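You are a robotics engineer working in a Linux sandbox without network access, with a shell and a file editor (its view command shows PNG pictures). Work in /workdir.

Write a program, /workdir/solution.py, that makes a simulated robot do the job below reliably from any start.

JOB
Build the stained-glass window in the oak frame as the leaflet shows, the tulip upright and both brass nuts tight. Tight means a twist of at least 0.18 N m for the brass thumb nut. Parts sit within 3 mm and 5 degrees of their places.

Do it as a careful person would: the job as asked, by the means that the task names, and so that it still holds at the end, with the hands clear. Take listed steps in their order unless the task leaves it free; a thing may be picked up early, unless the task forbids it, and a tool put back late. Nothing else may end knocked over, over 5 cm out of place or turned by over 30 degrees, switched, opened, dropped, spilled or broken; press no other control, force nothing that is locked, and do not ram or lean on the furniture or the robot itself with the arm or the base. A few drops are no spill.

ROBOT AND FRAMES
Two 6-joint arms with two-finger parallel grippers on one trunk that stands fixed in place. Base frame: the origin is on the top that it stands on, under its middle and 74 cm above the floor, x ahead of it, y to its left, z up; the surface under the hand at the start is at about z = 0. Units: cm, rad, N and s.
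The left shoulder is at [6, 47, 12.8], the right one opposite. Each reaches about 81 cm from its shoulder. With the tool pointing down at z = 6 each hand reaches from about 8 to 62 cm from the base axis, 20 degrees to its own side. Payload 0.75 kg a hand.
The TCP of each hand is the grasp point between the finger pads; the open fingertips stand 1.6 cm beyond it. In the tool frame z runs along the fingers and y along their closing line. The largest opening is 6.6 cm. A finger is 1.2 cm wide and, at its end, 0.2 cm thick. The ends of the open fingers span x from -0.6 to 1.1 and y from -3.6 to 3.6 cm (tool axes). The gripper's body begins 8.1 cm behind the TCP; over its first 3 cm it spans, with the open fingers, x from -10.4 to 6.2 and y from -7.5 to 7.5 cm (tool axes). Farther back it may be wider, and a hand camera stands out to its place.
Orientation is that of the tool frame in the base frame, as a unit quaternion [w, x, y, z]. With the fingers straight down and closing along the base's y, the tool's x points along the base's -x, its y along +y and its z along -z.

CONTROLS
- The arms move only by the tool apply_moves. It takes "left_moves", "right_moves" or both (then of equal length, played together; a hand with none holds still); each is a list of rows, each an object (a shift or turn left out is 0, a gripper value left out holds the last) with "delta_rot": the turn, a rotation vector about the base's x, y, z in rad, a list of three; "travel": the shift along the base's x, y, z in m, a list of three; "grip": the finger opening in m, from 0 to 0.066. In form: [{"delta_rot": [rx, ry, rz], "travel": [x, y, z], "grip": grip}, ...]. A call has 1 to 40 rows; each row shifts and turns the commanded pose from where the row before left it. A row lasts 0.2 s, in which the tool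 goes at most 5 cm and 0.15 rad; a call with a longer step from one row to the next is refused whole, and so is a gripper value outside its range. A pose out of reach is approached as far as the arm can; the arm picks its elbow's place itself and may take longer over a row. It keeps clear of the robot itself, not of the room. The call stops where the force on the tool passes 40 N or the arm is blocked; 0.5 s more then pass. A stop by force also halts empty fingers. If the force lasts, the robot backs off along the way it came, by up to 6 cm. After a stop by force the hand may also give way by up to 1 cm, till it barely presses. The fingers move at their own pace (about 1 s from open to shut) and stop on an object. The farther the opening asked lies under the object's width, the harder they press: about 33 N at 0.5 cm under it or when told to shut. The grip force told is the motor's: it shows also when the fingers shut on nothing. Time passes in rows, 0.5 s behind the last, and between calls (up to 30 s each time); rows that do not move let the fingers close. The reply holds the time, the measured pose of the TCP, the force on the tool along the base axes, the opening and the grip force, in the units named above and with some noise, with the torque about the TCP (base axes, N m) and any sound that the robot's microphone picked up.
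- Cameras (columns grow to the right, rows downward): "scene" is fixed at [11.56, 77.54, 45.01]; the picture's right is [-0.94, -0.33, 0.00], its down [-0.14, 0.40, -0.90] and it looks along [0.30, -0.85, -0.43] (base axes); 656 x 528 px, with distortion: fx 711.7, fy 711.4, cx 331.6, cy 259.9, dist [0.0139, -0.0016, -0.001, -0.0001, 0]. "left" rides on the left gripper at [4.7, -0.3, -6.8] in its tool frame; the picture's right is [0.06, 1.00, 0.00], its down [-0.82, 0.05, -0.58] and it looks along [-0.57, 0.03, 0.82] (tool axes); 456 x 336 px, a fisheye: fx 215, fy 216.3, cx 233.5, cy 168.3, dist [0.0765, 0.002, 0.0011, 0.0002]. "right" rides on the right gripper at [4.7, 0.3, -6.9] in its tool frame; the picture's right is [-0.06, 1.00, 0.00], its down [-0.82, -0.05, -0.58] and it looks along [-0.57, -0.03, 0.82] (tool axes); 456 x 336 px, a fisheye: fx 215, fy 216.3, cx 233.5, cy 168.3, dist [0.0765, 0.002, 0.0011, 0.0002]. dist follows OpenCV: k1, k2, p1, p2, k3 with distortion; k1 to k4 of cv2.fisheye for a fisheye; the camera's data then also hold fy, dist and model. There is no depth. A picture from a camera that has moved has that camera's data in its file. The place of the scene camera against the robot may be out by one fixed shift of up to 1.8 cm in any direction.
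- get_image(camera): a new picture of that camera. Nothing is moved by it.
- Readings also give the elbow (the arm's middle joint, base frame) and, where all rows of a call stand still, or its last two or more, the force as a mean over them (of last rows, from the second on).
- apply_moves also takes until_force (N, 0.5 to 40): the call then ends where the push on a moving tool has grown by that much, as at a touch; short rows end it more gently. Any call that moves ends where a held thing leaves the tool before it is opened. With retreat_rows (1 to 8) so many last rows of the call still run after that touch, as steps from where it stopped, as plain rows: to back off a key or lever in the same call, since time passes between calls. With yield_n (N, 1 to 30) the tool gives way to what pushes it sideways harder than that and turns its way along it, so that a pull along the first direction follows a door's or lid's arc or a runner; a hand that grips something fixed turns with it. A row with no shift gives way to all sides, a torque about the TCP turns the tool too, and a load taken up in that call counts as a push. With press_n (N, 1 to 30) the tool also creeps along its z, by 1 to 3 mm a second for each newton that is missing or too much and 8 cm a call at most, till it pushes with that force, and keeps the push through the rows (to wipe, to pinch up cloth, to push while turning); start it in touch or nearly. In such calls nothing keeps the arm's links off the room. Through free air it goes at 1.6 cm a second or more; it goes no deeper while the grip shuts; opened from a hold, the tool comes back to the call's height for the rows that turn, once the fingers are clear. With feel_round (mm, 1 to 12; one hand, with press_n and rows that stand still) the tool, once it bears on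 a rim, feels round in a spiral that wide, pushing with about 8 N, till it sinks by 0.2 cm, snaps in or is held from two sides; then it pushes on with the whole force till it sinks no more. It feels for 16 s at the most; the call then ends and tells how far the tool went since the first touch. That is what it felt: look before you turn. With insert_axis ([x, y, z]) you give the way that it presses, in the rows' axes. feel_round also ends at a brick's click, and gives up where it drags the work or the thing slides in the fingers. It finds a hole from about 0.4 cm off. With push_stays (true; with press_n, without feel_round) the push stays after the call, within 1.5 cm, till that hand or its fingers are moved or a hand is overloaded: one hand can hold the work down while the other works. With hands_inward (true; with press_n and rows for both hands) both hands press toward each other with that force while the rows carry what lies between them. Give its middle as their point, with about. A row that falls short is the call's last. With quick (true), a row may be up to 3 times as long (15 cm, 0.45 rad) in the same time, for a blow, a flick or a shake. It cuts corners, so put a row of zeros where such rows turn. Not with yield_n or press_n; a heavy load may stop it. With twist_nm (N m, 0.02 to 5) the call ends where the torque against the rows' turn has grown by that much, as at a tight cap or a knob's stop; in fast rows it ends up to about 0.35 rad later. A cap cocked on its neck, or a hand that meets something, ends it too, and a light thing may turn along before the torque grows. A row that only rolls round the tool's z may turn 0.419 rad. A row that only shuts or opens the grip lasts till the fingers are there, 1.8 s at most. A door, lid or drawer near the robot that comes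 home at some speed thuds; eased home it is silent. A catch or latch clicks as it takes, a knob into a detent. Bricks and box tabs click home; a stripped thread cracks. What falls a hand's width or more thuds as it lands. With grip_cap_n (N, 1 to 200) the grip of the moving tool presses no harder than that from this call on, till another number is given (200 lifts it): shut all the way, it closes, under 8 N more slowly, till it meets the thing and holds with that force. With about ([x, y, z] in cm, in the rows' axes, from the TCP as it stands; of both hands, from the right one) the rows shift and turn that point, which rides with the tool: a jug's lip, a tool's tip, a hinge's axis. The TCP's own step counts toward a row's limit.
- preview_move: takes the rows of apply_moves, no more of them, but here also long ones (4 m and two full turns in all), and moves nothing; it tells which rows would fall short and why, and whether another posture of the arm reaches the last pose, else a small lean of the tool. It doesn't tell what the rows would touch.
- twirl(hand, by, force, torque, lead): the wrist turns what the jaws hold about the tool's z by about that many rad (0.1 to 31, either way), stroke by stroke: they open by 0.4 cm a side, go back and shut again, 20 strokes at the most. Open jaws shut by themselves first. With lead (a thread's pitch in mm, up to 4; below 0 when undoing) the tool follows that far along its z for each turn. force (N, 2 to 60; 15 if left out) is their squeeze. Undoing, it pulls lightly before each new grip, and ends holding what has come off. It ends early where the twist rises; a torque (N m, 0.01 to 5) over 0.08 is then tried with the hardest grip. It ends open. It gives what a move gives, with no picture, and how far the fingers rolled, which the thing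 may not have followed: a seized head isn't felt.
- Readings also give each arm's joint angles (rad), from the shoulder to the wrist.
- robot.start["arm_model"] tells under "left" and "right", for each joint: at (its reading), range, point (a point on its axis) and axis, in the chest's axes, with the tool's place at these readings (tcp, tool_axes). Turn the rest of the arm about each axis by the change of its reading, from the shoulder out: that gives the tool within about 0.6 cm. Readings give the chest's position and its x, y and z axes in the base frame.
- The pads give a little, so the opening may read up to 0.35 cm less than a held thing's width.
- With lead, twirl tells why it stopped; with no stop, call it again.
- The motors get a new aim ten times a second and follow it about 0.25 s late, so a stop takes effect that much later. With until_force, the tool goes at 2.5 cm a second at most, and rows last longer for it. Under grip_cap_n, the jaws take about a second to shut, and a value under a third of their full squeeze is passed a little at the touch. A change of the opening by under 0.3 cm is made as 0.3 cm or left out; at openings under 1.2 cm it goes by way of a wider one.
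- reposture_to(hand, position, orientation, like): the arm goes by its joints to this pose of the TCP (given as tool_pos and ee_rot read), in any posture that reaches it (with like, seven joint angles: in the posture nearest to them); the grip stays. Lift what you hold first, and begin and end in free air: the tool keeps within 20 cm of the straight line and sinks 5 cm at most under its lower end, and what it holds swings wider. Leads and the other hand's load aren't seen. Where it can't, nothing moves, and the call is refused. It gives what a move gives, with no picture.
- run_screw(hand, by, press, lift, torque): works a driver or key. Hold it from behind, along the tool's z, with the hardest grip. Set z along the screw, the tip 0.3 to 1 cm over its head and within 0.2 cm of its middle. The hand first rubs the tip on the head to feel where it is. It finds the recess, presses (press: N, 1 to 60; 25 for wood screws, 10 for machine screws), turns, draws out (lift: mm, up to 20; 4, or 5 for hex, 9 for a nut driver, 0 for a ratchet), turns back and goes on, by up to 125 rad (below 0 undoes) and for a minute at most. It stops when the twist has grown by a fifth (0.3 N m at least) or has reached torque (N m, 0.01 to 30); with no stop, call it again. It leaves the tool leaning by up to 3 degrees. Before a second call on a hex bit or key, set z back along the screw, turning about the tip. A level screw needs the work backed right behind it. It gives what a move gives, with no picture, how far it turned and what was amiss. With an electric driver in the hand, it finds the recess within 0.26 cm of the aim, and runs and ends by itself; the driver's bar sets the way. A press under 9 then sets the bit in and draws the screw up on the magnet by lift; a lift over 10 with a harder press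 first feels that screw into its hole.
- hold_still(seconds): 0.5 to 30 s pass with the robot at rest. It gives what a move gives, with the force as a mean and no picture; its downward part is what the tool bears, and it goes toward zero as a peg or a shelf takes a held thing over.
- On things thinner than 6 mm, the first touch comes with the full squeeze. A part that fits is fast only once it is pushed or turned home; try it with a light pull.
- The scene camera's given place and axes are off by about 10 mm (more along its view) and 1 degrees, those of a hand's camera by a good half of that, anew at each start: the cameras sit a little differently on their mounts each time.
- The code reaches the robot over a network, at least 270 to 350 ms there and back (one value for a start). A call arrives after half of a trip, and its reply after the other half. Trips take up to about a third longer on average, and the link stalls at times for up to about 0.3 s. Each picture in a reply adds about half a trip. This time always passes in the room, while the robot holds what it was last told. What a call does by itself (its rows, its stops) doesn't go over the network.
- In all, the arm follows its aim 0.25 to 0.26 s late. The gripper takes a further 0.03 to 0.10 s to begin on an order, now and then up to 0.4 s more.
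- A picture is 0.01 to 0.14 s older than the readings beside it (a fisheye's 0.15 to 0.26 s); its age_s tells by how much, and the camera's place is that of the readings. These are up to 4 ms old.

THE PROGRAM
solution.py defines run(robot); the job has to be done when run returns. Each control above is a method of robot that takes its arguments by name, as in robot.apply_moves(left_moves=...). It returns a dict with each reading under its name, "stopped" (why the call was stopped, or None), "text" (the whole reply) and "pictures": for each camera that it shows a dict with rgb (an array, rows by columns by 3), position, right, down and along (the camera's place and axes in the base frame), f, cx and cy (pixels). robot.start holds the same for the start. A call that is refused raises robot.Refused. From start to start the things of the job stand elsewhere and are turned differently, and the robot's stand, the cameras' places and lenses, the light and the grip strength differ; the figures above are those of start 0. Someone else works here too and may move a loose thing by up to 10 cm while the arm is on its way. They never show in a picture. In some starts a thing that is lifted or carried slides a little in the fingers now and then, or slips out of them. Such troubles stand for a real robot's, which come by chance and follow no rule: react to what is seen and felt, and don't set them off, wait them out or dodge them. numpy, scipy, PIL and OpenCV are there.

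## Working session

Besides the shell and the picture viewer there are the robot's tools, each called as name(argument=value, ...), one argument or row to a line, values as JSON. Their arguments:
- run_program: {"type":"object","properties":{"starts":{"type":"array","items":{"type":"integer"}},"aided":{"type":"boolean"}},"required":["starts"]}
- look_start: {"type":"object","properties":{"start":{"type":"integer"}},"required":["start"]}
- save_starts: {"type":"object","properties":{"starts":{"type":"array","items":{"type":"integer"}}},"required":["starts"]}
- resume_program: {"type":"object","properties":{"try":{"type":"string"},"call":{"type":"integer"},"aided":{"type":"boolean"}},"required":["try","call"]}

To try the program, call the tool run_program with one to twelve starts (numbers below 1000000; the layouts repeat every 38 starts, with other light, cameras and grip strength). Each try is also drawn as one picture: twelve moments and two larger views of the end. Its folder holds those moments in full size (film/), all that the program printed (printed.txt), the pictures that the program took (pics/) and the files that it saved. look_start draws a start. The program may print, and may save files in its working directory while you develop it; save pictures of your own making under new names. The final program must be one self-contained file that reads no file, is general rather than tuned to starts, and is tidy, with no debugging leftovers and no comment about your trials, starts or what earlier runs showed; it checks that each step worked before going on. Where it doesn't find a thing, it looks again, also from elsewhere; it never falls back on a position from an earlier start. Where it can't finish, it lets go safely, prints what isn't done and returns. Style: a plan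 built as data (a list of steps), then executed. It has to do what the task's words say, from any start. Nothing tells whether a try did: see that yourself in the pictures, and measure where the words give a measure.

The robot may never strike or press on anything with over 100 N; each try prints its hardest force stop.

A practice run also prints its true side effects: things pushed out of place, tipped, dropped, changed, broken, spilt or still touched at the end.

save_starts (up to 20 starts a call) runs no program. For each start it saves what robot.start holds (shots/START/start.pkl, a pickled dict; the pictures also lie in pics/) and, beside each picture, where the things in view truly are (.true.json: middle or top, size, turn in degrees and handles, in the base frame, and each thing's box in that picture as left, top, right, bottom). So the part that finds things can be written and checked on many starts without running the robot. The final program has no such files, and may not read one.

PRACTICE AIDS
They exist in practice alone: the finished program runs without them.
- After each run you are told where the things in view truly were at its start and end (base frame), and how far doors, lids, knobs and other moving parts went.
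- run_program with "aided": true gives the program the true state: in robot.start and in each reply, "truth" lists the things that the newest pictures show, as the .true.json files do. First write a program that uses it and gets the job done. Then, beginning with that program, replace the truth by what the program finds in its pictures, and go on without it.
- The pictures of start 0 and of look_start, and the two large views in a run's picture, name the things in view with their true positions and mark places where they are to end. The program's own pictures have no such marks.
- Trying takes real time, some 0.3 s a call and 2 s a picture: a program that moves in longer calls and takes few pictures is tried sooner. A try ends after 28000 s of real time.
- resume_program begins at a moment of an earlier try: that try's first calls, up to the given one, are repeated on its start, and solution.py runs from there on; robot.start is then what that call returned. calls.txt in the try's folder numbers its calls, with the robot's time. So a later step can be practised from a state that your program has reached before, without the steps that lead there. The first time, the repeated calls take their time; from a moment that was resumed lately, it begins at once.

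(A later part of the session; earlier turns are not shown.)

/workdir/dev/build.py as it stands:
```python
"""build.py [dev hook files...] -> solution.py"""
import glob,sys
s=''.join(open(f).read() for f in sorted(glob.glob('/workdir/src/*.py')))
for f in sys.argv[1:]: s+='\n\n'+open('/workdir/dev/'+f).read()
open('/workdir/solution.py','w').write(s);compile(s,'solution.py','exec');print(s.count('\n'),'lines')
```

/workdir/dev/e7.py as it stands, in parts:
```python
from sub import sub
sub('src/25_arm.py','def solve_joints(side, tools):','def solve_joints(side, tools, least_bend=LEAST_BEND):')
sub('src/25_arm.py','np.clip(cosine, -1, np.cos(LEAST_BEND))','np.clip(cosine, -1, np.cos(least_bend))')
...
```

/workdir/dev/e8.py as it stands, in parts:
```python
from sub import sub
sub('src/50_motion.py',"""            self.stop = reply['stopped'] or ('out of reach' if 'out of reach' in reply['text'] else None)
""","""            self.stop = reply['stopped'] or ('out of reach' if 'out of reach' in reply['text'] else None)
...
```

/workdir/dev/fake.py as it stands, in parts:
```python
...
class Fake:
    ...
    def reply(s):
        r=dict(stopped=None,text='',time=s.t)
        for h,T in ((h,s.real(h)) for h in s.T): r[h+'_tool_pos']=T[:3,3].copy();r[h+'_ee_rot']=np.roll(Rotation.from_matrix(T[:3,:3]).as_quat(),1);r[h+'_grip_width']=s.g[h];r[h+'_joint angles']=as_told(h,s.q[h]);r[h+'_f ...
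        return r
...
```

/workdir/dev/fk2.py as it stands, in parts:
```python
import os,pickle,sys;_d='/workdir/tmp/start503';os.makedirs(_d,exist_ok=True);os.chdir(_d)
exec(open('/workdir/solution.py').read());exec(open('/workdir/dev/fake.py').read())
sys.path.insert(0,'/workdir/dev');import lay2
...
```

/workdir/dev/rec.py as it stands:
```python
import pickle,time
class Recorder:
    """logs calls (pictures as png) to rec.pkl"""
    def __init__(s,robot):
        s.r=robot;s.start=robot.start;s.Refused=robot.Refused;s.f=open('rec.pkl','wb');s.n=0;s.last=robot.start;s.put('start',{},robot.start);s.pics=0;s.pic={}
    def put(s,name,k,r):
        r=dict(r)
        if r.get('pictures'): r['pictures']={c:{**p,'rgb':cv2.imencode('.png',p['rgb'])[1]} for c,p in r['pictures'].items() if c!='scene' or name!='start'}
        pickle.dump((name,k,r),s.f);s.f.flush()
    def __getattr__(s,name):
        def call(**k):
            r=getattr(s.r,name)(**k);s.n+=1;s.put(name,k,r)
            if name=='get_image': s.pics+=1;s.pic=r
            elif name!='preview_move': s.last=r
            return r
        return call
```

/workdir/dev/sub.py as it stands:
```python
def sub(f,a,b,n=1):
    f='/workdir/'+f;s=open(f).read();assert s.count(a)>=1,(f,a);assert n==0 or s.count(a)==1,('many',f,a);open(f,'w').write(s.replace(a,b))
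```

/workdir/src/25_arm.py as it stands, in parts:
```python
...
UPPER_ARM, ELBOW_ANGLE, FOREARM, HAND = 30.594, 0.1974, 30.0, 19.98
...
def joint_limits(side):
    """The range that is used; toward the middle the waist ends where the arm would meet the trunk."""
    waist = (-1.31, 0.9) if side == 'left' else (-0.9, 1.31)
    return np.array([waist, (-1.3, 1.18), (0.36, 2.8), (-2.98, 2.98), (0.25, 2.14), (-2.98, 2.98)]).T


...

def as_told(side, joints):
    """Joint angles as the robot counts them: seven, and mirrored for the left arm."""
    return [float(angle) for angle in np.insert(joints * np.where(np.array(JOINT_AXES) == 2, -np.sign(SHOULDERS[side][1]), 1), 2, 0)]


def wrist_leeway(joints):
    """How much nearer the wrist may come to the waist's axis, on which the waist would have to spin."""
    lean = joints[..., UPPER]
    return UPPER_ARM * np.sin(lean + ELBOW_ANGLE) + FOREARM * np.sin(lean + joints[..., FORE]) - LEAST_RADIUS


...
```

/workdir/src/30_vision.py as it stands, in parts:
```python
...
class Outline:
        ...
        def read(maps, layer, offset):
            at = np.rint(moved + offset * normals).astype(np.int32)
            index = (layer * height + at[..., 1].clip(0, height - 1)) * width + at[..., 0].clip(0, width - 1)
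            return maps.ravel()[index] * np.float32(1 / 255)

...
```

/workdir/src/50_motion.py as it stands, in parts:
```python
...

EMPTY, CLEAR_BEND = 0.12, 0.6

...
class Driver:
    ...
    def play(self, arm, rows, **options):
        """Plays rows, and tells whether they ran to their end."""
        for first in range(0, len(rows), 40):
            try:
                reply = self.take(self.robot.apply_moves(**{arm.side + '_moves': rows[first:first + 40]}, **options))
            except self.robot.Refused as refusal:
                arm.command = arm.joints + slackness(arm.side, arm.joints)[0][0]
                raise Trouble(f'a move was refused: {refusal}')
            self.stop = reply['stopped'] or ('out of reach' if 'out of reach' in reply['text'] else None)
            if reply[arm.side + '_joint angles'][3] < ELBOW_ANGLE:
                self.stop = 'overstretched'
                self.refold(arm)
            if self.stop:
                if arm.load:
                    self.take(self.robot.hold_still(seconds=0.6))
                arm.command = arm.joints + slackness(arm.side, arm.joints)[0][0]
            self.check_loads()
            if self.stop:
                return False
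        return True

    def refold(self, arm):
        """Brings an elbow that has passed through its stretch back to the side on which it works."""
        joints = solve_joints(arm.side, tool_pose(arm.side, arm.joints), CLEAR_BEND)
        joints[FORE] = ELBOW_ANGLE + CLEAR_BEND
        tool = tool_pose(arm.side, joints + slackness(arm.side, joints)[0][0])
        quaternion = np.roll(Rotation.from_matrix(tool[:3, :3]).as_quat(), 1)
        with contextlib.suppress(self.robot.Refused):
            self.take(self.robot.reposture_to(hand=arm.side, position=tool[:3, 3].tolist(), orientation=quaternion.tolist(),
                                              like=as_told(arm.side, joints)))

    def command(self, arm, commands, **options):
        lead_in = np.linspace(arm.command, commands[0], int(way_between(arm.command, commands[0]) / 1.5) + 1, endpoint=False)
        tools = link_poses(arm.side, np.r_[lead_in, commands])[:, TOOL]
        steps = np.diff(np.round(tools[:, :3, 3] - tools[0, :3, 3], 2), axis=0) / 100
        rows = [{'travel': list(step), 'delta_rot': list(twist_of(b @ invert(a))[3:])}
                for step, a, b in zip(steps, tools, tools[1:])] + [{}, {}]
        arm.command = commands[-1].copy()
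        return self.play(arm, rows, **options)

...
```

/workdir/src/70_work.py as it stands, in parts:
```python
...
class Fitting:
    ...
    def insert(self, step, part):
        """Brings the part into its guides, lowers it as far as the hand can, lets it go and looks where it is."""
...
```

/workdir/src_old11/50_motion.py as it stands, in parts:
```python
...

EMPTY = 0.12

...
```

```bash
cd /workdir; python3 - <<'E'
import sys;sys.path.insert(0,'dev')
from sub import sub
s=open('src/50_motion.py').read()
a=s.index("    def refold(self, arm):");b=s.index("    def command(self, arm")
s=s[:a]+s[b:]
s=s.replace("""            if reply[arm.side + '_joint angles'][3] < ELBOW_ANGLE:
                self.stop = 'overstretched'
                self.refold(arm)
""","").replace("EMPTY, CLEAR_BEND = 0.12, 0.6","EMPTY = 0.12")
open('src/50_motion.py','w').write(s)
s=open('src/25_arm.py').read()
a=s.index("def as_told(");b=s.index("def wrist_leeway")
s=s[:a]+s[b:]
open('src/25_arm.py','w').write(s)
sub('src/25_arm.py',"(0.36, 2.8)","(0.47, 2.8)")
sub('src/25_arm.py','''"""The range that is used; toward the middle the waist ends where the arm would meet the trunk."""''','''"""The range that is used: the waist ends where the arm would meet the trunk, the elbow well short of its stretch."""''')
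sub('dev/fake.py',"r[h+'_joint angles']=as_told(h,s.q[h]);","")
E
cat dev/lay3.py; cat dev/lay2.py | head -50; cat src/60_plan.py
```

```text
"""dry run of the planner over a layout"""
from lay2 import *
PASS=pickle.load(open('passes.pkl','rb')) if os.path.exists('passes.pkl') else {}
def dry(i,verbose=False,frame=None):
    W,S=world_of(i);P=Planner(W);P.passes=PASS;out=[];t0=time.process_time();C=np.zeros((6,6))
    if frame is not None: S.frame.place=frame(S.frame.place)
    for k,step in enumerate(PLAN):
        seat=seat_of(step,S.frame);c=[t for t in W.things if t.name==step.part and not t.built and t.known()]
        O=P.outlook(c[0],seat);th=c[0];tag='';tot=0
        if not np.isfinite(min(o.min() for o in O.values())): tag='NOSEAT'
        else:
          for n in range(8):
            if not isinstance(th.parent,Arm):
                t2,pk=P.choose(c,O)
                if pk is None: tag+='NOPICK(%.0f,%.0f)'%tuple(th.middle()[:2]);break
                th=t2;c=[th];arm,held=pk.arm,pk.grip;tw=twist_of(invert(pk.tool)@held.tool)
                if norm(tw[3:])>.01: tag+='a'
                if held.width==6: tag+='e'
                if n==0: tot=pk.cost
                arm.joints=arm.joints_for(shift(z=3)@th.world()@held.tool);W.reset(th,arm,invert(held.tool),C)
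            own,_,rel=P.placings(th,seat,arm,[held])[0];pk,m=P.takeover(th,arm,held,O,own);pl=P.stopover(th,arm,held,O,pk.cost if pk else own)
            if pl is not None: tag+='p';W.reset(th,None,pl,C)
            elif pk: tag+='h';arm.joints=m;pl=th.world();arm,held=pk.arm,pk.grip;arm.joints=arm.joints_for(pl@held.tool);W.reset(th,arm,invert(held.tool),C)
            else:
                if not np.isfinite(own): tag+='STUCK'
                elif rel>7.5: tag+='d%.1f'%rel
                if np.isfinite(own): tot-=rel+6*(rel>7.5)
                break
          else: tag+='LOOP'
        W.reset(th,S.frame,step.place,C)
        if step.action=='screw':
            try:
                pk,a=P.stroke(th,seat)
                if a<3: tag+='s%d/%d'%(a/DEG,np.arccos(-pk.tool[2,2])/DEG)
            except Trouble: tag+='NOTURN'
        th.built=True
        if tot>14: tag+='$%d'%tot
        if tag: out.append(f'{k}{step.part[0].upper()}:'+tag)
    F=S.frame.world();print(i,'F(%.0f,%.0f;%.0f)'%(*F[:2,3],np.arctan2(F[1,0],F[0,0])/DEG%180),' '.join(out),'%.0fs'%(time.process_time()-t0),flush=True)
if __name__=='__main__':
    for i in map(int,sys.argv[1:]): dry(i)
    pickle.dump(PASS,open('passes.pkl','wb'))
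"""a world built from the truth of a layout, for planner tests"""
from core import *
def tpose(t,dz=0): return shift(*t['centre'])@turn(Z,t['yaw']*DEG)@shift(z=dz)
def world_of(i):
    st=pickle.load(open(f'/workdir/shots/{i}/start.pkl','rb'));W=World(st);d=pickle.load(open(f'/workdir/dev/worlds/{i}.pkl','rb'));T=d['truth'];S=Survey(W,None,None);g=lambda n:[t for t in T if t['name']==n];C=np.zeros((6,6))
    W.reset(S.frame,None,tpose(g('oak frame')[0],-11),C)
    t=g('tulip pane')[0];W.reset(S.rack,None,tpose(t,-4.6)@shift(-4.3,8.5) if not g('pane rack') else tpose(g('pane rack')[0],-1),C)
    for p in S.panes: p.name=min([t for t in T if t['name'].endswith('pane')],key=lambda t:norm(p.middle()-t['centre']))['name']
    W.reset(S.board,None,tpose(g('strip board')[0],-1.9),C)
    W.reset(S.leaflet,None,tpose(g('window leaflet')[0],-13.3) if g('window leaflet') else d['leaflet'],C)
    W.room=room_shapes(*((-60,72) if i==36 else d['room'][:2]),S.rack.middle()[1]+20)
    for ts,n in zip(S.loose,('top rail','brass thumb nut','short lead strip')):
        for th,t in zip(ts,g(n)):
            P=tpose(t)
            if t['tilt']>19: P=P@turn(X,t['tilt']*DEG)
            W.reset(th,None,P@shift(z={'top rail':-.45,'brass thumb nut':-1.5}.get(n,0)),C)
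    return W,S
def seat_of(step,frame): return Fitting.seat(namedtuple('B','frame')(frame),step)


# ---------------------------------------------------------------- choosing grips

# A part comes straight down to its seat. `entry` is how high above it the part first meets its
# guides, and `drop` from how high it may slide home where the hand cannot follow it.
Seat = namedtuple('Seat', 'place entry drop')
# A pick tells the tool's pose against the thing and its opening; the grip is the hold after it has shut.
Pick = namedtuple('Pick', 'cost arm grip tool opening')
# A loose thing may be taken askew, for the closing fingers turn it into line.
Style = namedtuple('Style', 'cost room yaw tilt')
STYLES = sorted(Style(narrow + 0.12 * abs(yaw) + 0.16 * abs(tilt), room, yaw * DEG, tilt * DEG)
                for narrow, room in ((0, 2.0), (0.5, 1.3)) for yaw in (0, -18, 18, -32, 32) for tilt in (0, -12, 12, -24, 24))
HOVER, STAND_OFF, SOFT_DROP = 2.0, 5.0, 7.5
HAND_OVER_COST, PUT_DOWN_COST = 6.0, 9.0
NUT_OPENING, STROKE_STEP = 4.2, 10 * DEG


def opening_for(grip, room=2.0):
    return round(min(grip.width + room, WIDEST), 1)


def lift_for(thing):
    """How far a thing has to rise to be free of what it rests in."""
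    if thing.parent and thing.parent.kind is FRAME:
        return STUD_TOP + 0.5 - carry(thing.place, thing.kind.shape.corners)[:, 2].min()
    return 4.5 if thing.kind is LONG else 3.8 if thing.kind is PANE else 3.0


def raised(places, heights):
    """Each of the poses at each of the heights above it."""
    return np.array([shift(z=height) for height in heights]) @ places[:, None]


def tip_lift(tools):
    """How far to raise poses of the tool for a held thing and the fingertips to clear the table."""
    return 0.2 + np.maximum(-carry(tools, fingertips(3.0))[..., 2].min(-1), 0)


def by_width(grips):
    """The numbers of the grips, in groups of one width."""
    return {width: [number for number, grip in enumerate(grips) if grip.width == width]
            for width in {grip.width for grip in grips}}


def nearness(gaps, margin):
    """What it costs to come so near to an obstacle."""
    return np.where(gaps > margin, 1.2 * np.maximum(1.5 - gaps, 0) ** 2 + 30 * np.maximum(0.35 - gaps, 0) ** 2, np.inf)


def strain(room):
    """What it costs to come so near to a joint's limit."""
    return np.where(room > 0.01, 75 * np.maximum(0.2 - room, 0) ** 2 + 2500 * np.maximum(0.07 - room, 0) ** 2, np.inf)


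def path_costs(arm, tools, obstacles, opening, margin):
    """For rows of poses: what each pose costs for being near an obstacle or a joint's limit."""
    joints = arm.joints_for(tools)
    room = joint_room(arm.side, joints)
    gaps, usable = np.full(room.shape, -1.0), (room > 0.01).all(1) & (np.ptp(joints, axis=1) < 1.5).all(1)
    if usable.any():
        gaps[usable] = clearance(arm, joints[usable].reshape(-1, 6), obstacles, opening, cap=1.5).reshape(-1, tools.shape[1])
    return nearness(gaps, margin) + strain(room)


def table_costs(tools, opening):
    """What poses cost for bringing the hand's body or the wrist near the table."""
    corners = hand_shape(opening).corners
    body = np.r_[corners[corners[:, 2] < -2], box(4.5, 4.5, (-HAND - 4, -HAND), BLACK).corners]
    return nearness(carry(tools, body)[..., 2].min(1), 0.2)


def second_holds(kind, held, grips):
    """For each of the grips the tool poses with which another hand can take it beside the one that holds."""
    tools = np.array([twin @ grip.tool for grip in grips for twin in kind.twins])
    free = norm(carry(tools, -12 * Z[None])[:, 0] - carry(held.tool, -12 * Z)) > 15
    giver = [(hand_shape(opening_for(held, 1.0)), held.tool)]
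    for (width, group), back in itertools.product(by_width(grips).items(), (0, 2, 4)):
        rows = free & np.isin(np.arange(len(tools)) // len(kind.twins), group)
        if rows.any():
            free[rows] = shape_clearance(hand_shape(opening_for(grips[group[0]])), tools[rows] @ shift(z=-back), giver, 1.0) > 0.5
    return [own[usable] for own, usable in zip(tools.reshape(len(grips), -1, 4, 4), free.reshape(len(grips), -1))]


class Planner:
    """Chooses hands and grips. It leaves the idle arm out of account, as that makes room when asked."""

    def __init__(self, world):
        self.world, self.passes = world, {}

    def surroundings(self, thing):
        return self.world.room + self.world.shapes([thing])

    def picks(self, thing, place, arm, style=STYLES[0]):
        """For each of the kind's grips the best way to take the thing from that place."""
        kind, scene, result = thing.kind, self.world.shapes([thing]), {}
        obstacles = self.surroundings(thing)[1:] + [(kind.shape, place)]
        heights = carry(place, kind.shape.corners)[:, 2]
        margin = min(0.18, np.ptp(heights) / 5) + min(heights.min(), 0)
        for width, group in by_width(kind.grips).items():
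            opening = opening_for(kind.grips[group[0]], style.room)
            holds = place @ np.array([twin @ kind.grips[number].tool for number in group for twin in kind.twins])
            pads = poses(np.eye(3), carry(holds, PAD[None])[:, 0])
            tools = pads @ turn(Z, style.yaw) @ invert(pads) @ holds @ shift(*PAD) @ turn(X, style.tilt) @ shift(*-PAD)
            tips = carry(tools, fingertips(opening, opening + 1.0))
            floor = support_height(scene, tips.reshape(-1, 3)[:, :2]).reshape(len(tools), -1) + margin
            lifts = poses(np.eye(3), np.maximum(floor - tips[..., 2], 0).max(1)[:, None] * Z)
            holds, tools = lifts @ holds, lifts @ tools
            depth = heights.max() - carry(tools, fingertips(width))[..., 2].reshape(-1, 2, 2).min(2).max(1)
            way = np.stack([tools @ shift(z=-STAND_OFF), tools @ shift(z=-STAND_OFF / 2), tools], 1)
            costs = path_costs(arm, way, obstacles, opening, 0.03).max(1) + 1.5 * (1 + tools[:, 2, 2]) + style.cost
            costs += table_costs(tools, opening)
            for failed in thing.failed_picks:
                costs += 3.0 * np.maximum(np.abs(tools[:, :3, 1] @ failed[:3, 1]) * (tools[:, :3, 2] @ failed[:3, 2]), 0) ** 12
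            costs += strain(joint_room(arm.side, arm.joints_for(shift(z=lift_for(thing)) @ tools))) / 2
            costs += np.where(depth > 0.25, 15 * np.maximum(0.7 - depth, 0), np.inf)
            for number, row in zip(group, np.arange(len(costs)).reshape(len(group), -1)):
                best, grip = row[costs[row].argmin()], kind.grips[number]
                result[number] = Pick(costs[best] + grip.cost, arm, grip._replace(tool=invert(place) @ holds[best]),
                                      invert(place) @ tools[best], opening)
        return [result[number] for number in range(len(kind.grips))]

    def placings(self, thing, seat, arm, grips):
        """For each grip: the cost of seating the thing, its pose there, and how high above that it is let go."""
        kind, obstacles = thing.kind, self.surroundings(thing)
        places = seat.place @ np.array(kind.twins)
        heights = np.r_[np.arange(0, min(seat.drop, seat.entry) + 0.1, 0.5), seat.entry, seat.entry + HOVER]
        result = [(np.inf, None, None)] * len(grips)
        for width, group in by_width(grips).items():
            group = [number for number in group if grips[number].seating < NEVER]
            if not group:
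                continue
            tools = np.array([place @ grips[number].tool for number in group for place in places])
            costs = path_costs(arm, raised(tools, heights), obstacles, width + 0.4, 0.15)
            worst = np.maximum.accumulate(costs[:, ::-1], 1)[:, :1:-1] + heights[:-2] + 6.0 * (heights[:-2] > SOFT_DROP)
            total = (worst.min(1) + 2.0 * (1 + tools[:, 2, 2]) * (kind is not LONG)).reshape(len(group), -1)
            for row, number in enumerate(group):
                twin = total[row].argmin()
                release = heights[worst[row * len(places) + twin].argmin()]
                result[number] = total[row, twin] + grips[number].seating, places[twin], release
        return result

    def outlook(self, thing, seat):
        """For each arm and each of the kind's grips: what it costs to seat the thing, with up to three hand-overs."""
        kind = thing.kind
        outlook = direct = {arm: np.array([cost for cost, _, _ in self.placings(thing, seat, arm, kind.grips)])
                            for arm in self.world.arms}
        if kind is not NUT and kind.name not in self.passes:
            self.passes[kind.name] = np.array([
                [grip.cost + HAND_OVER_COST if len(holds) else np.inf
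                 for grip, holds in zip(kind.grips, second_holds(kind, held, kind.grips))] for held in kind.grips])
        for _ in range(0 if kind is NUT else 3):
            outlook = {arm: np.minimum(direct[arm], (self.passes[kind.name] + outlook[arm.other]).min(1)) for arm in direct}
        return outlook

    def best_pick(self, thing, place, outlook, styles, limit=np.inf):
        """The pick that leads to the seat at the least cost, with that cost; or None."""
        least, best = min(costs.min() for costs in outlook.values()), None
        for style, arm in itertools.product(styles, self.world.arms):
            if style.cost + least + 1.0 < limit:
                for pick, later in zip(self.picks(thing, place, arm, style), outlook[arm]):
                    if pick.cost + later < limit:
                        limit, best = pick.cost + later, pick._replace(cost=pick.cost + later)
        return best

    def choose(self, things, outlook):
        """Which of these things to take, and how. One that lies loose may be put down and taken anew."""
        least, best, limit = min(costs.min() for costs in outlook.values()), (None, None), np.inf
        for styles, thing in itertools.product((STYLES[:2], STYLES[2:]), things):
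            later = outlook
            if thing.parent is None and thing.kind in (SHORT, NUT, RAIL):
                later = {arm: np.minimum(costs, least + PUT_DOWN_COST + 3.0) for arm, costs in outlook.items()}
            elif styles[0] is not STYLES[0]:
                continue
            pick = self.best_pick(thing, thing.world(), later, styles, limit)
            if pick:
                best, limit = (thing, pick), pick.cost
        return best

    def meeting(self, thing, giver, held, hold, count=2500):
        """The giver's readings at which the other hand can take the thing in that hold; or None."""
        taker, obstacles = giver.other, self.surroundings(thing)
        spots = RANDOM.uniform((14, -22, 16), (40, 22, 42), (count, 3))
        places = poses(Rotation.random(count, RANDOM).as_matrix(), spots) @ shift(*-thing.kind.shape.middle)
        givers, takers = (arm.joints_for(np.stack([places @ tool, places @ tool @ shift(z=-STAND_OFF)], 1))
                          for arm, tool in ((giver, held.tool), (taker, hold)))
        room = np.minimum(joint_room(giver.side, givers).min(1), joint_room(taker.side, takers).min(1))
        for index in np.argsort(-np.minimum(room, 0.35) + 0.002 * way_between(givers[:, 0], giver.joints))[:40]:
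            load = thing.kind.shape, invert(held.tool)
            if (room[index] > 0.08 and clearance(giver, givers[index], obstacles, load=load).min() > 2.9
                    and clearance(taker, takers[index], obstacles + giver.shapes(givers[index, 0])[:2]).min() > 2.9):
                return givers[index, 0]
        return None

    def takeover(self, thing, giver, held, outlook, limit):
        """The best pick for the other hand, with what it costs from there on, and the giver's readings for it."""
        grips = thing.kind.grips
        if thing.kind is NUT or not outlook[giver.other].min() + HAND_OVER_COST < limit:
            return None, None
        options = [(later + grip.cost + HAND_OVER_COST, grip, hold) for grip, later, holds
                   in zip(grips, outlook[giver.other], second_holds(thing.kind, held, grips)) for hold in holds]
        for cost, grip, hold in sorted(options, key=lambda option: option[0])[:12]:
            joints = self.meeting(thing, giver, held, hold) if cost < limit else None
            if joints is not None:
                return Pick(cost, giver.other, grip._replace(tool=hold), hold, opening_for(grip)), joints
        return None, None

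    def resting_places(self, thing, arm, held, anyhow=False, count=600):
        """Free places on the table where the hand can lay the thing down, the easiest first; or let it go there anyhow."""
        kind, obstacles = thing.kind, self.surroundings(thing)
        ways = [rest.place @ twin for rest in kind.rests if rest.rarity != TIPPED for twin in kind.twins[:4]]
        hanging = turn(Y, np.pi) @ invert(held.tool)
        ways.append(shift(z=-carry(hanging, kind.shape.corners)[:, 2].min()) @ hanging)
        which = RANDOM.integers(len(ways) - 1 + anyhow, size=count)
        places = poses(Rotation.from_rotvec(RANDOM.uniform(-np.pi, np.pi, (count, 1)) * Z).as_matrix(),
                       RANDOM.uniform((14, -38, 0), (48, 32, 0), (count, 3))) @ np.array(ways)[which]
        lifts = tip_lift(places @ held.tool)
        tools = poses(np.eye(3), lifts[:, None] * Z) @ places @ held.tool
        costs = path_costs(arm, raised(tools, (0, STAND_OFF)), obstacles, opening_for(held, 1.0), 0.03).max(1) + 8.0 * lifts
        costs += 2.0 * (1 + tools[:, 2, 2]) + 20.0 * (which == len(ways) - 1) + 10.0 * (np.abs(places[:, 2, 2]) < 0.5)
        gaps = shape_clearance(kind.shape, places, obstacles[1:], 5.0)
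        costs += np.where(gaps > 1.5, 5.0 - gaps, np.inf)
        return [places[index] for index in np.argsort(costs) if np.isfinite(costs[index])]

    def stopover(self, thing, arm, held, outlook, limit):
        """The place to lay the thing down at, if taking it anew from there costs less than the limit; or None."""
        best, limit = None, limit - PUT_DOWN_COST
        if thing.kind in (SHORT, NUT, RAIL) and min(costs.min() for costs in outlook.values()) + 1.0 < limit:
            for number, place in enumerate(self.resting_places(thing, arm, held)[:60]):
                if best is not None and number >= 12:
                    break
                pick = self.best_pick(thing, place, outlook, STYLES[:1], limit)
                if pick:
                    best, limit = place, pick.cost
        return best

    def stroke(self, nut, seat):
        """The pick from which a nut on its stud is turned best, and the angle of the clockwise stroke from there."""
        obstacles, angles, best = self.surroundings(nut), -STROKE_STEP * np.arange(36), (np.inf, None, None)
        turns = np.array([turn(Z, angle) for angle in angles])
        for arm, grip in itertools.product(self.world.arms, NUT.grips):
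            tools = seat.place @ turns @ grip.tool
            costs = path_costs(arm, raised(tools, (0.1, 0.7)), obstacles, NUT_OPENING, 0.03).max(1)
            first = path_costs(arm, np.stack([tools, tools @ shift(z=-STAND_OFF)], 1), obstacles, NUT_OPENING, 0.03)[:, 1]
            jumps = np.abs(arm.joints_for(tools) - np.roll(arm.joints_for(tools), 1, 0)).max(1) > 3 * STROKE_STEP
            worst = np.maximum(costs, first) + 4.0 * (1 + grip.tool[2, 2])
            for steps in range(1, 19):
                worst = np.maximum(worst, np.roll(np.where(jumps, np.inf, costs + 4.0 * (1 + grip.tool[2, 2])), -steps))
                if steps >= 3 and worst.min() + 50 / steps < best[0]:
                    hold = turns[worst.argmin()] @ grip.tool
                    best = worst.min() + 50 / steps, Pick(0.0, arm, grip._replace(tool=hold), hold, NUT_OPENING), steps
        if best[1] is None:
            raise Trouble('no hand can turn the nut')
        return best[1], best[2] * STROKE_STEP
```

```bash
cd /workdir/dev; cp passes.pkl /tmp/passes.bak; sed -e 's/^from lay2 import \*/from lay2 import */' -e "s/    pickle.dump(PASS.*//" lay3.py > lay4.py; (timeout 280 python3 lay4.py $(seq 0 18) > ../tmp/la.txt 2>&1 &) ; timeout 280 python3 lay4.py $(seq 19 37) > ../tmp/lb.txt 2>&1; sleep 5; cat ../tmp/la.txt ../tmp/lb.txt; cat ../src/80_shift.py ../src/90_run.py
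```

```text
0 F(37,-0;88) 4B:d9.5 11s
1 F(34,-1;90) 0L:h$17 4B:hd9.5 5s
2 F(37,1;121) 7S:h 12B:s140/29 11s
3 F(24,-5;82) 6S:a 7S:a 14s
4 F(33,-3;89) 1L:$29 2B:h 7S:eh 9s
5 F(37,-3;86) 3L:d8.0 4B:hhh$20 7S:a 12B:s150/19 12s
6 F(28,-3;19) 2B:hhh$20 3L:h 4B:h 8A:h 9T:h 10A:h 12B:s119/10 13B:s119/40 5s
7 F(26,-1;170) 2B:NOSEAT 3L:$14 8A:NOSEAT 12B:s80/29 13B:s140/29 4s
8 F(29,1;59) 7S:h 8s
9 F(43,-17;169) 3L:h 4B:hd10.0 9T:h$18 13B:s140/40 4s
10 F(32,-7;91) 0L:$29 1L:$29 3L:h 4B:h 12B:s150/19 6s
11 F(34,0;175) 2B:d10.5 12B:s110/50 13B:s140/10 7s
12 F(20,-5;10) 2B:h 3L:hhh$21 4B:hh$17 10A:hh$15 12B:s70/40 13B:s150/10 5s
13 F(34,-6;6) 2B:h 3L:h 4B:h 7S:h 8A:h 9T:h 10A:h 12B:s119/40 11s
14 F(14,-20;43) 1L:hh$16 3L:hh$16 13B:s100/29 4s
15 F(39,-2;84) 3L:d9.5 4B:h 5S:a 7S:a 12B:s150/29 13s
16 F(39,-7;1) 2B:h$14 3L:d10.0 4B:hhh$20 7S:a 9T:h 10A:h 12B:s119/50 7s
17 F(35,-3;87) 3L:h 4B:h 12B:s169/19 8s
18 F(29,6;17) 5S:h 6S:h 7S:h 11T:h 12B:s169/19 13B:s119/10 27s
19 F(43,-13;15) 2B:d8.5 3L:h 4B:hd10.0 7S:a 10A:h 13B:as110/50 13s
20 F(35,-3;89) 1L:hh$17 3L:d8.5 4B:hd8.0 12B:s169/10 6s
21 F(19,-9;178) 2B:h 3L:h 4B:h 7S:h 8A:h 9T:h 10A:h 13B:s70/50 10s
22 F(32,2;7) 4B:NOSEAT 10A:NOSEAT 12B:s119/40 13B:s119/10 6s
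23 F(36,-1;91) 4B:d9.5 7S:a 10s
24 F(34,1;143) 5S:h 6S:h 7S:h 11T:h 12B:s130/40 28s
25 F(51,-4;6) 2B:NOSEAT 3L:hd10.5 4B:hd9.5 5S:NOSEAT 7S:a 8A:NOSEAT 10A:h 12B:STUCKs40/59$15 13B:s140/29 17s
26 F(37,0;98) 4B:d8.5 7S:eh 8s
27 F(34,0;14) 2B:hd10.0 3L:h 4B:h 7S:h$14 8A:h 9T:h 10A:h 12B:s110/40 11s
28 F(26,-4;97) 0L:$29 1L:hh$26 4B:d8.5 6S:a 7S:eh$22 10A:h 21s
29 F(20,-4;62) 4B:hh$17 13B:s119/19 5s
30 F(33,1;82) 0L:$29 1L:h$15 7S:a 12s
31 F(24,-6;177) 2B:hhh$20 3L:hhh$20 4B:ehhh$25 7S:h 9T:ehhh$22 10A:h 12B:s160/10 13B:s80/29 11s
32 F(41,-12;1) 3L:h 4B:hd9.5 7S:a 9T:h 10A:h 12B:s130/50 7s
33 F(29,-4;23) 2B:hd10.0 3L:h 4B:ehhh$23 7S:a 8A:h 9T:ehhh$22 10A:h 12B:s119/40 13B:s160/10 13s
34 F(35,-2;88) 0L:h 4B:h 11s
35 F(31,-2;3) 2B:hhh$21 3L:h 4B:hd10.0 8A:h 9T:hh$17 13B:s130/50 6s
36 F(24,-4;163) 0L:h 2B:h 3L:h 4B:h$18 9T:h 10A:h 12B:s70/29 13B:s169/10 7s
37 F(13,0;100) 0L:h 1L:h 2B:NOSEAT 3L:hd10.5 4B:d9.0 5S:NOSEAT 8A:NOSEAT 9T:h 11T:a 12B:s90/40 13B:s110/19 9s


# ---------------------------------------------------------------- bringing the frame within reach

SLIDE = 4.1


class Shifter:
    """Slides the frame a little, if the hands cannot get at all its places where it stands."""

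    def __init__(self, world, driver, planner, hands, survey, fitting):
        self.world, self.driver, self.planner, self.hands = world, driver, planner, hands
        self.survey, self.fitting, self.frame = survey, fitting, survey.frame
        self.checked, self.goal = np.zeros(2), None

    def hardships(self, steps, place):
        """What each of the steps costs at the least, with the frame at that place."""
        before, costs = self.world.save(), []
        self.frame.place = place
        for step in steps:
            part = next(thing for thing in self.world.things if thing.name == step.part and not thing.built)
            costs.append(min(cost for arm in self.world.arms
                             for cost, _, _ in self.planner.placings(part, self.fitting.seat(step), arm, part.kind.grips)))
            if step.action == 'stand':
                part.parent, part.place, part.built = self.frame, step.place, True
        self.world.restore(before)
        return np.array(costs)

    def best_drag(self, goal):
        """The pick of a post that is still off its goal, and the frame's pose once it is drawn there; or None."""
        place, obstacles, best = self.frame.world(), self.planner.surroundings(self.frame), (np.inf, None)
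        for pick in (pick for arm in self.world.arms for pick in self.planner.picks(self.frame, place, arm)):
            post = np.sign(pick.tool[0, 3]) * POST_U * X
            way, along = carry(goal, post) - carry(place, post), post[0] * (carry(goal, post) - carry(place, -post))
            end = shift(*carry(goal, post)) @ turn(Z, np.arctan2(along[1], along[0])) @ shift(*-post)
            if norm(way) > 0.7 and pick.cost < best[0]:
                cost = pick.cost + path_costs(pick.arm, (end @ pick.tool)[None, None], obstacles, pick.opening, 0.03).max()
                best = min(best, (cost, (pick, end)), key=lambda entry: entry[0])
        return best[1]

    def drag(self, pick, end):
        """Takes a post low down and draws it over the table; the frame's other end trails."""
        arm = pick.arm
        self.driver.park(arm.other)
        try:
            self.hands.reach(self.frame, pick)
            self.driver.grip(arm, 0.0)
            target, lead = end @ invert(self.frame.world()) @ arm.world(), np.zeros(2)
            for _ in range(5):
                self.driver.glide(arm, shift(*lead) @ target, 0.4, touching=True)
                lag = (target - arm.world())[:2, 3]
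                lead += lag * min(1, 1.5 / norm(lag))
                if norm(lag) < 0.4:
                    break
            self.world.reset(self.frame, None, shift(*-lag) @ end, FLAT)
            self.driver.relax(arm)
        finally:
            self.frame.missing = True
            self.frame.failed_picks += (arm.world(),)
            self.driver.grip(arm, pick.opening)
            self.hands.back_off(arm)
        self.survey.search(self.frame)

    def better_place(self, steps):
        """The free place nearby at which the steps cost least."""
        others = self.world.room[1:] + self.world.shapes([self.frame] + self.fitting.built())
        places = np.array([shift(*carry(turn(Z, angle * DEG), SLIDE * X)) @ self.frame.world() for angle in range(0, 360, 30)])
        costs = [np.minimum(self.hardships(steps, place), 60).sum() for place in places]
        return places[np.argmin(costs - 5 * shape_clearance(FRAME.shape, places, others, 3.0))]

    def ensure_reach(self, steps):
        place = self.frame.world()
        if any(arm.load for arm in self.world.arms) or norm(place[:2, 3] - self.checked) < 1:
            return
        if self.goal is None and np.isinf(self.hardships(steps, place)).any():
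            self.goal = self.better_place(steps)
        for _ in range(0 if self.goal is None else 4):
            drag = self.best_drag(self.goal)
            if drag is None:
                break
            self.drag(*drag)
        self.checked, self.goal = self.frame.world()[:2, 3].copy(), None


# ---------------------------------------------------------------- the plan

# A step names what is done with which part, and the part's place in the frame.
Step = namedtuple('Step', 'action part place')
COLUMN, STRIP_LEVEL = 2 * SOCKET_U, BASE_TOP + PANE_HEIGHT + HEART / 2
PLAN = [
    Step('stand', 'long strip', shift(-SOCKET_U, 0, SOCKET_FLOOR)),
    Step('stand', 'long strip', shift(SOCKET_U, 0, SOCKET_FLOOR)),
    Step('slide', 'blue pane', shift(-COLUMN, 0, BASE_TOP)),
    Step('slide', 'leaf pane', shift(0, 0, BASE_TOP)),
    Step('slide', 'blue pane', shift(COLUMN, 0, BASE_TOP)),
    Step('slide', 'short strip', shift(-COLUMN, 0, STRIP_LEVEL)),
    Step('slide', 'short strip', shift(0, 0, STRIP_LEVEL)),
    Step('slide', 'short strip', shift(COLUMN, 0, STRIP_LEVEL)),
    Step('slide', 'amber pane', shift(-COLUMN, 0, STRIP_LEVEL + HEART / 2)),
    Step('slide', 'tulip pane', shift(0, 0, STRIP_LEVEL + HEART / 2)),
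    Step('slide', 'amber pane', shift(COLUMN, 0, STRIP_LEVEL + HEART / 2)),
    Step('cap', 'top rail', shift(0, 0, POST_TOP)),
    Step('screw', 'brass nut', shift(-STUD_U, 0, POST_TOP + RAIL_HEIGHT)),
    Step('screw', 'brass nut', shift(STUD_U, 0, POST_TOP + RAIL_HEIGHT)),
]
ATTEMPTS = 14


class Builder:
    """Carries out the steps of the plan."""

    def __init__(self, robot):
        self.robot, self.world = robot, World(robot.start)
        self.driver = Driver(robot, self.world)
        self.eyes = Eyes(robot, self.world, self.driver)
        self.planner = Planner(self.world)
        self.hands = Hands(self.world, self.driver, self.eyes)
        self.survey = Survey(self.world, self.driver, self.eyes)
        self.frame = self.survey.frame
        self.fitting = Fitting(self.world, self.driver, self.eyes, self.planner, self.hands, self.frame)
        self.shifter = Shifter(self.world, self.driver, self.planner, self.hands, self.survey, self.fitting)

    def parts_for(self, step):
        """The parts that can serve for a step; the one in a hand or in the frame, if there is one, comes alone."""
        parts = [thing for thing in self.world.things if thing.name == step.part and not thing.built]
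        for thing in [self.frame] + parts:
            if thing.missing:
                self.survey.search(thing)
        if not any(part.known() for part in parts):
            self.survey.search(parts[0])
        begun = [part for part in parts if part.parent is self.frame or isinstance(part.parent, Arm)]
        return begun or [part for part in parts if part.known()]

    def fetch(self, step, parts):
        """Brings one of the parts into a hand that can seat it, by way of the other hand or the table if need be."""
        seat, part = self.fitting.seat(step), parts[0]
        outlook = self.planner.outlook(part, seat)
        for _ in range(8):
            if not isinstance(part.parent, Arm):
                part, pick = self.planner.choose(parts, outlook)
                if pick is None:
                    for thing in parts:
                        thing.missing = True
                        self.world.blanks += [thing.middle()] * (thing.parent is None)
                    raise Trouble(f'no hand can bring the {step.part} to its place')
                self.hands.take(part, pick)
            arm, held, parts = part.parent, self.hands.held_grip(part.parent), [part]
            own = self.planner.placings(part, seat, arm, [held])[0][0]
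            pick, meeting = self.planner.takeover(part, arm, held, outlook, own)
            place = self.planner.stopover(part, arm, held, outlook, pick.cost if pick else own)
            if place is not None:
                self.hands.put_down(arm, place)
            elif pick:
                self.hands.hand_over(part, pick, meeting)
            else:
                return part
        raise Trouble(f'the {step.part} does not come into a hand that can seat it')

    def attempt(self, step):
        parts = self.parts_for(step)
        part = parts[0]
        self.shifter.ensure_reach(PLAN[len(self.fitting.built()):])
        on_stud = step.action == 'screw' and part.parent is self.frame
        if not on_stud:
            part = self.fetch(step, parts)
            self.fitting.insert(step, part)
        if step.action == 'screw':
            self.fitting.screw(step, part)
        part.built = True

    def carry_out(self, step):
        """Tries a step until it works. A small part that makes trouble again and again in a hand is taken anew."""
        in_hand = 0
        for remaining in reversed(range(ATTEMPTS)):
            try:
                return self.attempt(step)
            except Trouble as trouble:
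                if not remaining:
                    raise
                print(f'Trying again, as {trouble}.')
            in_hand = (in_hand + 1) * any(arm.load for arm in self.world.arms)
            for arm in self.world.arms:
                if in_hand >= 3 and arm.load and arm.load.kind in (SHORT, NUT, RAIL):
                    part, in_hand = arm.load, 0
                    self.lay_down(arm, False)
                    part.missing = part is not arm.load

    def lay_down(self, arm, anyhow):
        for place in self.planner.resting_places(arm.load, arm, self.hands.held_grip(arm), anyhow)[:3]:
            with contextlib.suppress(Trouble):
                if arm.load:
                    self.hands.put_down(arm, place)

    def clear_hands(self):
        """Lays down whatever is still held, and takes the arms out of the way."""
        for arm in self.world.arms:
            if arm.load:
                self.lay_down(arm, True)
        for arm in self.world.arms:
            with contextlib.suppress(Trouble):
                self.driver.park(arm)


def run(robot):
    builder, done = Builder(robot), 0
    try:
        builder.survey.run(robot.start)
        for step in PLAN:
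            builder.carry_out(step)
            done += 1
        print('The window is built and both nuts are tight.')
    except Trouble as trouble:
        print(f'Stopped, as {trouble}. Not done: ' + ', '.join(f'{step.action} the {step.part}' for step in PLAN[done:]))
    finally:
        builder.clear_hands()
```

```bash
cd /workdir; for f in $(grep -l " DRAG" runs/*/log.txt); do n=$(echo $f | sed 's/.*start\([0-9]*\).*/\1/'); echo -n "$((n%38)) "; done; echo; for d in runs/02[0-6]_*; do n=$(echo $d | sed 's/.*start\([0-9]*\).*/\1/'); echo "$((n%38)) $(basename $d) $(grep -h '^END' $d/log.txt | cut -c1-7)"; done | sort -n | awk '{printf "%s:%s(%s) ", $1,substr($2,1,3),$4} END{print ""}'; cat src/57_survey.py
```

```text
22 25 37 25 37 25 37 25 
0:020(14) 1:024(0) 1:025(14) 2:021(14) 3:020(14) 4:020(7) 4:021(4) 4:023(0) 4:026(3) 5:021(14) 6:020(13) 7:021(13) 7:023(11) 8:024(0) 8:025(14) 9:020(4) 10:024(0) 10:025(14) 11:021(14) 12:020(14) 12:023(0) 13:020(3) 14:021(1) 14:023(0) 15:024(0) 15:025(7) 15:026(14) 16:024(0) 16:025(8) 16:026(1) 17:024(0) 17:025(14) 18:024(0) 18:025(14) 19:020(14) 20:024(0) 20:025(14) 21:020(12) 21:023(12) 21:026(14) 22:021(10) 22:023(12) 23:024(0) 23:025(14) 24:024(0) 24:025(14) 25:021(8) 25:024(0) 25:025(13) 25:026(13) 26:020(14) 26:026(14) 27:021(13) 27:023(12) 28:021(14) 28:026(4) 29:021(14) 30:023(12) 30:026(14) 31:020(12) 32:023(12) 32:026(7) 33:020(14) 34:023(12) 34:026(14) 35:023(11) 35:026(14) 36:023(12) 36:026(14) 37:021(7) 37:024(4) 37:025(14) 


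# ---------------------------------------------------------------- finding everything

SURVEY_SPOTS = {'left': ((30, 22), (45, 12), (32, -3), (18, 5), (30, 32)),
                'right': ((30, -8), (48, -15), (45, -42), (25, -45), (12, -22), (28, -25))}
PANE_COLOURS = {'blue pane': (0.07, 0.05), 'amber pane': (0.36, -0.46),
                'leaf pane': (0.13, -0.22), 'tulip pane': (0.41, -0.11)}


class Survey:
    """Looks over the whole table and enters the things in the world."""

    def __init__(self, world, driver, eyes):
        self.world, self.driver, self.eyes = world, driver, eyes
        self.frame, self.rack, self.board, self.leaflet = (world.add(kind) for kind in (FRAME, RACK, BOARD, LEAFLET))
        self.stands = [self.frame, self.board, self.rack]
        self.panes = [world.add(PANE, self.rack, shift(x, y, BOARD_TOP), spread(0.08, 0.03, 0.01, 0.4, 0.05, 0.3))
                      for x, y in RACK_PLACES]
        for x, y in HOLDER_PLACES:
            world.add(LONG, self.board, shift(x, y, BOARD_TOP), spread(0.04, 0.04, 0.01, 0.5, 0.5, 1.5))
        self.loose = [[world.add(kind) for _ in range(count)] for kind, count in ((RAIL, 1), (NUT, 2), (SHORT, 3))]

    def sweep(self, scatter):
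        """Views from above of the whole table."""
        views = []
        for arm in self.world.arms:
            self.driver.park(arm.other)
            self.driver.grip(arm, WIDEST)
            for number, spot in enumerate(SURVEY_SPOTS[arm.side]):
                point = np.r_[spot + RANDOM.normal(0, scatter, 2), 0.0]
                if self.eyes.go_to_see(arm, [point], (32, 44), (62, 89), lambda backs: 25 * norm(backs[:, :2]), []):
                    views.append(self.eyes.snap(arm))
                    if number < 3:
                        self.eyes.measure_fingers(views[-1])
        return views

    def run(self, start):
        views = [self.eyes.snap(arm, start['pictures'][arm.side]) for arm in self.world.arms]
        for attempt in range(3):
            views = views[-6:] + self.sweep(4.0 * attempt)
            if self.enter(views):
                return
        raise Trouble('the frame, the rack or the strip board was not found')

    def enter(self, views):
        for stand in self.stands:
            if not stand.found and self.eyes.find([stand], views):
                for view in self.eyes.best_views(views, stand, 9)[3:]:
                    self.eyes.measure(view, stand)
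        if not (all(stand.found for stand in self.stands) and self.name_panes(views)):
            return False
        clear = [view for view in views if view.table is not GLARING]
        self.find_walls(clear)
        self.find_leaflet(clear)
        for things in self.loose:
            self.eyes.find(things, views, functools.partial(self.off_seam, things[0]))
        return True

    def off_seam(self, thing, spots):
        """Which of these spots lie off the dark seam round the frame's base, if that could pass for the thing."""
        outside = (np.abs(carry(invert(self.frame.world()), spots)) - FRAME.shape.half)[..., :2].max(-1)
        return (np.abs(outside - 0.45) > 0.9) | (thing.kind.material != LEAD)

    def search(self, thing):
        """Looks for a thing that is not where it was thought to be: about there, and then all over the table."""
        last, views = thing.middle() * (1, 1, 0), []
        facing = thing.world()[:3, 1] * (thing.kind is PANE and thing.parent is not None)
        for radius, count in ((13, 2), (20, 2)) if thing.found or thing.missing else ():
            for _ in range(count):
                point = last + RANDOM.normal(0, radius / 3 * (radius > 13), 3) * (1, 1, 0) + Z
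                view = self.eyes.view_of([point], (26, 38), (50, 89),
                                         lambda backs: 10 * norm(backs[:, :2]) - 25 * np.abs(backs @ facing),
                                         self.world.shapes([thing] + self.stands[1:]), views)
                views += [view] if view else []
            if views and self.recognise(thing, views, last, radius):
                return
        for scatter in (0.0, 5.0):
            if self.recognise(thing, self.sweep(scatter), last, np.inf):
                return
        raise Trouble(f'the {thing.name} is nowhere to be seen')

    def find_again(self, thing, views, centre, radius):
        """Finds a thing within a circle, with the heading nearest to its last; else leaves it as it was."""
        if thing.kind is PANE:
            return self.eyes.find_pane(thing, views, *((centre, radius) if radius < 30 else (np.array([30, -8]), 48)))
        before, last = self.world.save(), thing.world()

        def near(spots):
            return (norm(spots[..., :2] - centre[:2]) < radius) & self.off_seam(thing, spots)

        if not (self.eyes.find([thing], views, near, True) or radius == np.inf and self.eyes.find([thing], views, fallen=True)):
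            self.world.restore(before)
            return False
        if thing.kind in (FRAME, RACK) and thing.place[:3, 0] @ last[:3, 0] < 0:
            self.world.relabel(thing, BOTH_WAYS[1])
        return True

    def recognise(self, thing, views, centre, radius):
        """Checks the stands in these views, and then looks for the thing: where it was, and then about."""
        for stand in self.stands:
            if max(self.eyes.shown(view, stand) for view in views) > 40:
                quality, state = self.eyes.try_out(stand, None, stand.place, spread(0.5, 0.5, 0.01, 0.03, 0.03, 2), views)
                if quality > 0.5 or not self.find_again(stand, views, stand.middle(), 16) and quality > 0.35:
                    self.world.restore(state)
        if thing in self.stands:
            return not thing.missing
        if thing.parent and not thing.parent.missing:
            place = thing.place
            if thing.kind is PANE:
                likeness, seen = self.eyes.face(views, thing, thing.world(), 3.0).find(thing.name, np.arange(-180, 180, 5) * DEG)
                place = invert(thing.parent.world()) @ seen if likeness > LIKE else place
            quality, state = self.eyes.try_out(thing, thing.parent, place, spread(0.2, 0.1, 0.1, 1.5, 2.5, 1.5), views)
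            if quality > 0.35:
                self.world.restore(state)
                return True
        elif thing.found and thing.kind is not PANE:
            quality, state = self.eyes.suppose_there(thing, views)
            if quality > 0.55:
                self.world.restore(state)
                return True
        return self.find_again(thing, views, centre, radius)

    def name_panes(self, views):
        names = [step.part for step in PLAN if step.part in PANE_COLOURS]
        faces = [self.eyes.face_colours(pane, views) for pane in self.panes]
        if min(len(colours) for colours, _ in faces) < 60:
            return False
        misses = [[norm(colours.mean(0) - PANE_COLOURS[name]) ** 2 for name in names] for colours, _ in faces]
        for pane, index, face in zip(self.panes, linear_sum_assignment(misses)[1], faces):
            pane.name = names[index]
            set_upright(self.world, pane, *face)
        return True

    def find_leaflet(self, views):
        """The leaflet stands on the side of the paper's patch that faces the robot."""
        ground = Ground(list(map(self.eyes.aim, views)), self.world.shapes(), 0.0, PAPER, 0.5)
        _, labels, sizes, _ = cv2.connectedComponentsWithStats(np.uint8(ground.suits > 0.6))
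        if len(sizes) < 2 or sizes[1:, -1].max() < 300 or not any(view.arm.side == 'left' for view in views):
            self.world.room += UNSEEN_LEAFLET
            return
        paper = ground.points[labels == 1 + sizes[1:, -1].argmax()]
        feet = []
        for heading in np.arange(-135, -45, 1.0) * DEG:
            local = carry(turn(Z, -heading), paper)
            feet.append((local[local[:, 1] < local[:, 1].min() + 1.5], heading))
        foot, heading = max(feet, key=lambda entry: len(entry[0]))
        place = turn(Z, heading) @ shift((foot[:, 0].min() + foot[:, 0].max()) / 2, foot[:, 1].min() + 9.6)
        self.world.reset(self.leaflet, None, place, spread(0.5, 0.5, 0.01, 0.03, 0.03, 1.0))

    def find_walls(self, views):
        """The walls stand just beyond where the table is seen to end."""
        ground = Ground(list(map(self.eyes.aim, views)), self.world.shapes(), 0.0, TABLE, 0.5)
        table, (x, y, _) = ground.suits > 0.6, ground.points.transpose(2, 0, 1)
        rows, columns = table.sum(1) > 30, (table & (y < 0)).sum(0) > 30
        seen = rows.any() and columns.any() and any(view.arm.side == 'right' for view in views)
        walls = (y[rows].min() - 3.5, x[:, columns].max() - 0.5) if seen else ()
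        self.world.room = room_shapes(*walls, neighbour=self.rack.middle()[1] + 20)


def set_upright(world, pane, colours, heights):
    """Turns a pane's own axes over if its tulip or its leaves show that it stands on its head."""
    marks = {'tulip pane': colours[:, 0], 'leaf pane': colours[:, 1]}.get(pane.name)
    if marks is not None and len(marks) > 20 and np.corrcoef(marks, heights)[0, 1] < -0.1:
        world.relabel(pane, half_turns(PANE_HEIGHT / 2)[1])
```

```bash
cd /workdir; python3 dev/build.py rec.py ck.py h_7.py; head -c 80 dev/h_7.py; rm -f tmp/start503/ck_*.pkl; python3 dev/fk2.py 3 | tail -3; df -h /workdir | tail -1
```

```text
2945 lines
CAP=3800;DROPS={503:[1,5],662:[9],674:[9],680:[11],682:[12]}
plain_run=run
def wdone 14 t=1513 cpu=116 ['1@45:the long strip has slipped out of the fingers', '5@186:the short strip has slipped out of the finge']
/dev/vda        252G   16G   66G  20% /
```

```bash
cd /workdir; ls runs | tail -5; grep -c "Recorder" solution.py; head -c 70 dev/h_7.py
```

```text
026_start682
027_start650
028_start650
029_start650
030_start650
2
CAP=3800;DROPS={503:[1,5],662:[9],674:[9],680:[11],682:[12]}
plain_run
```

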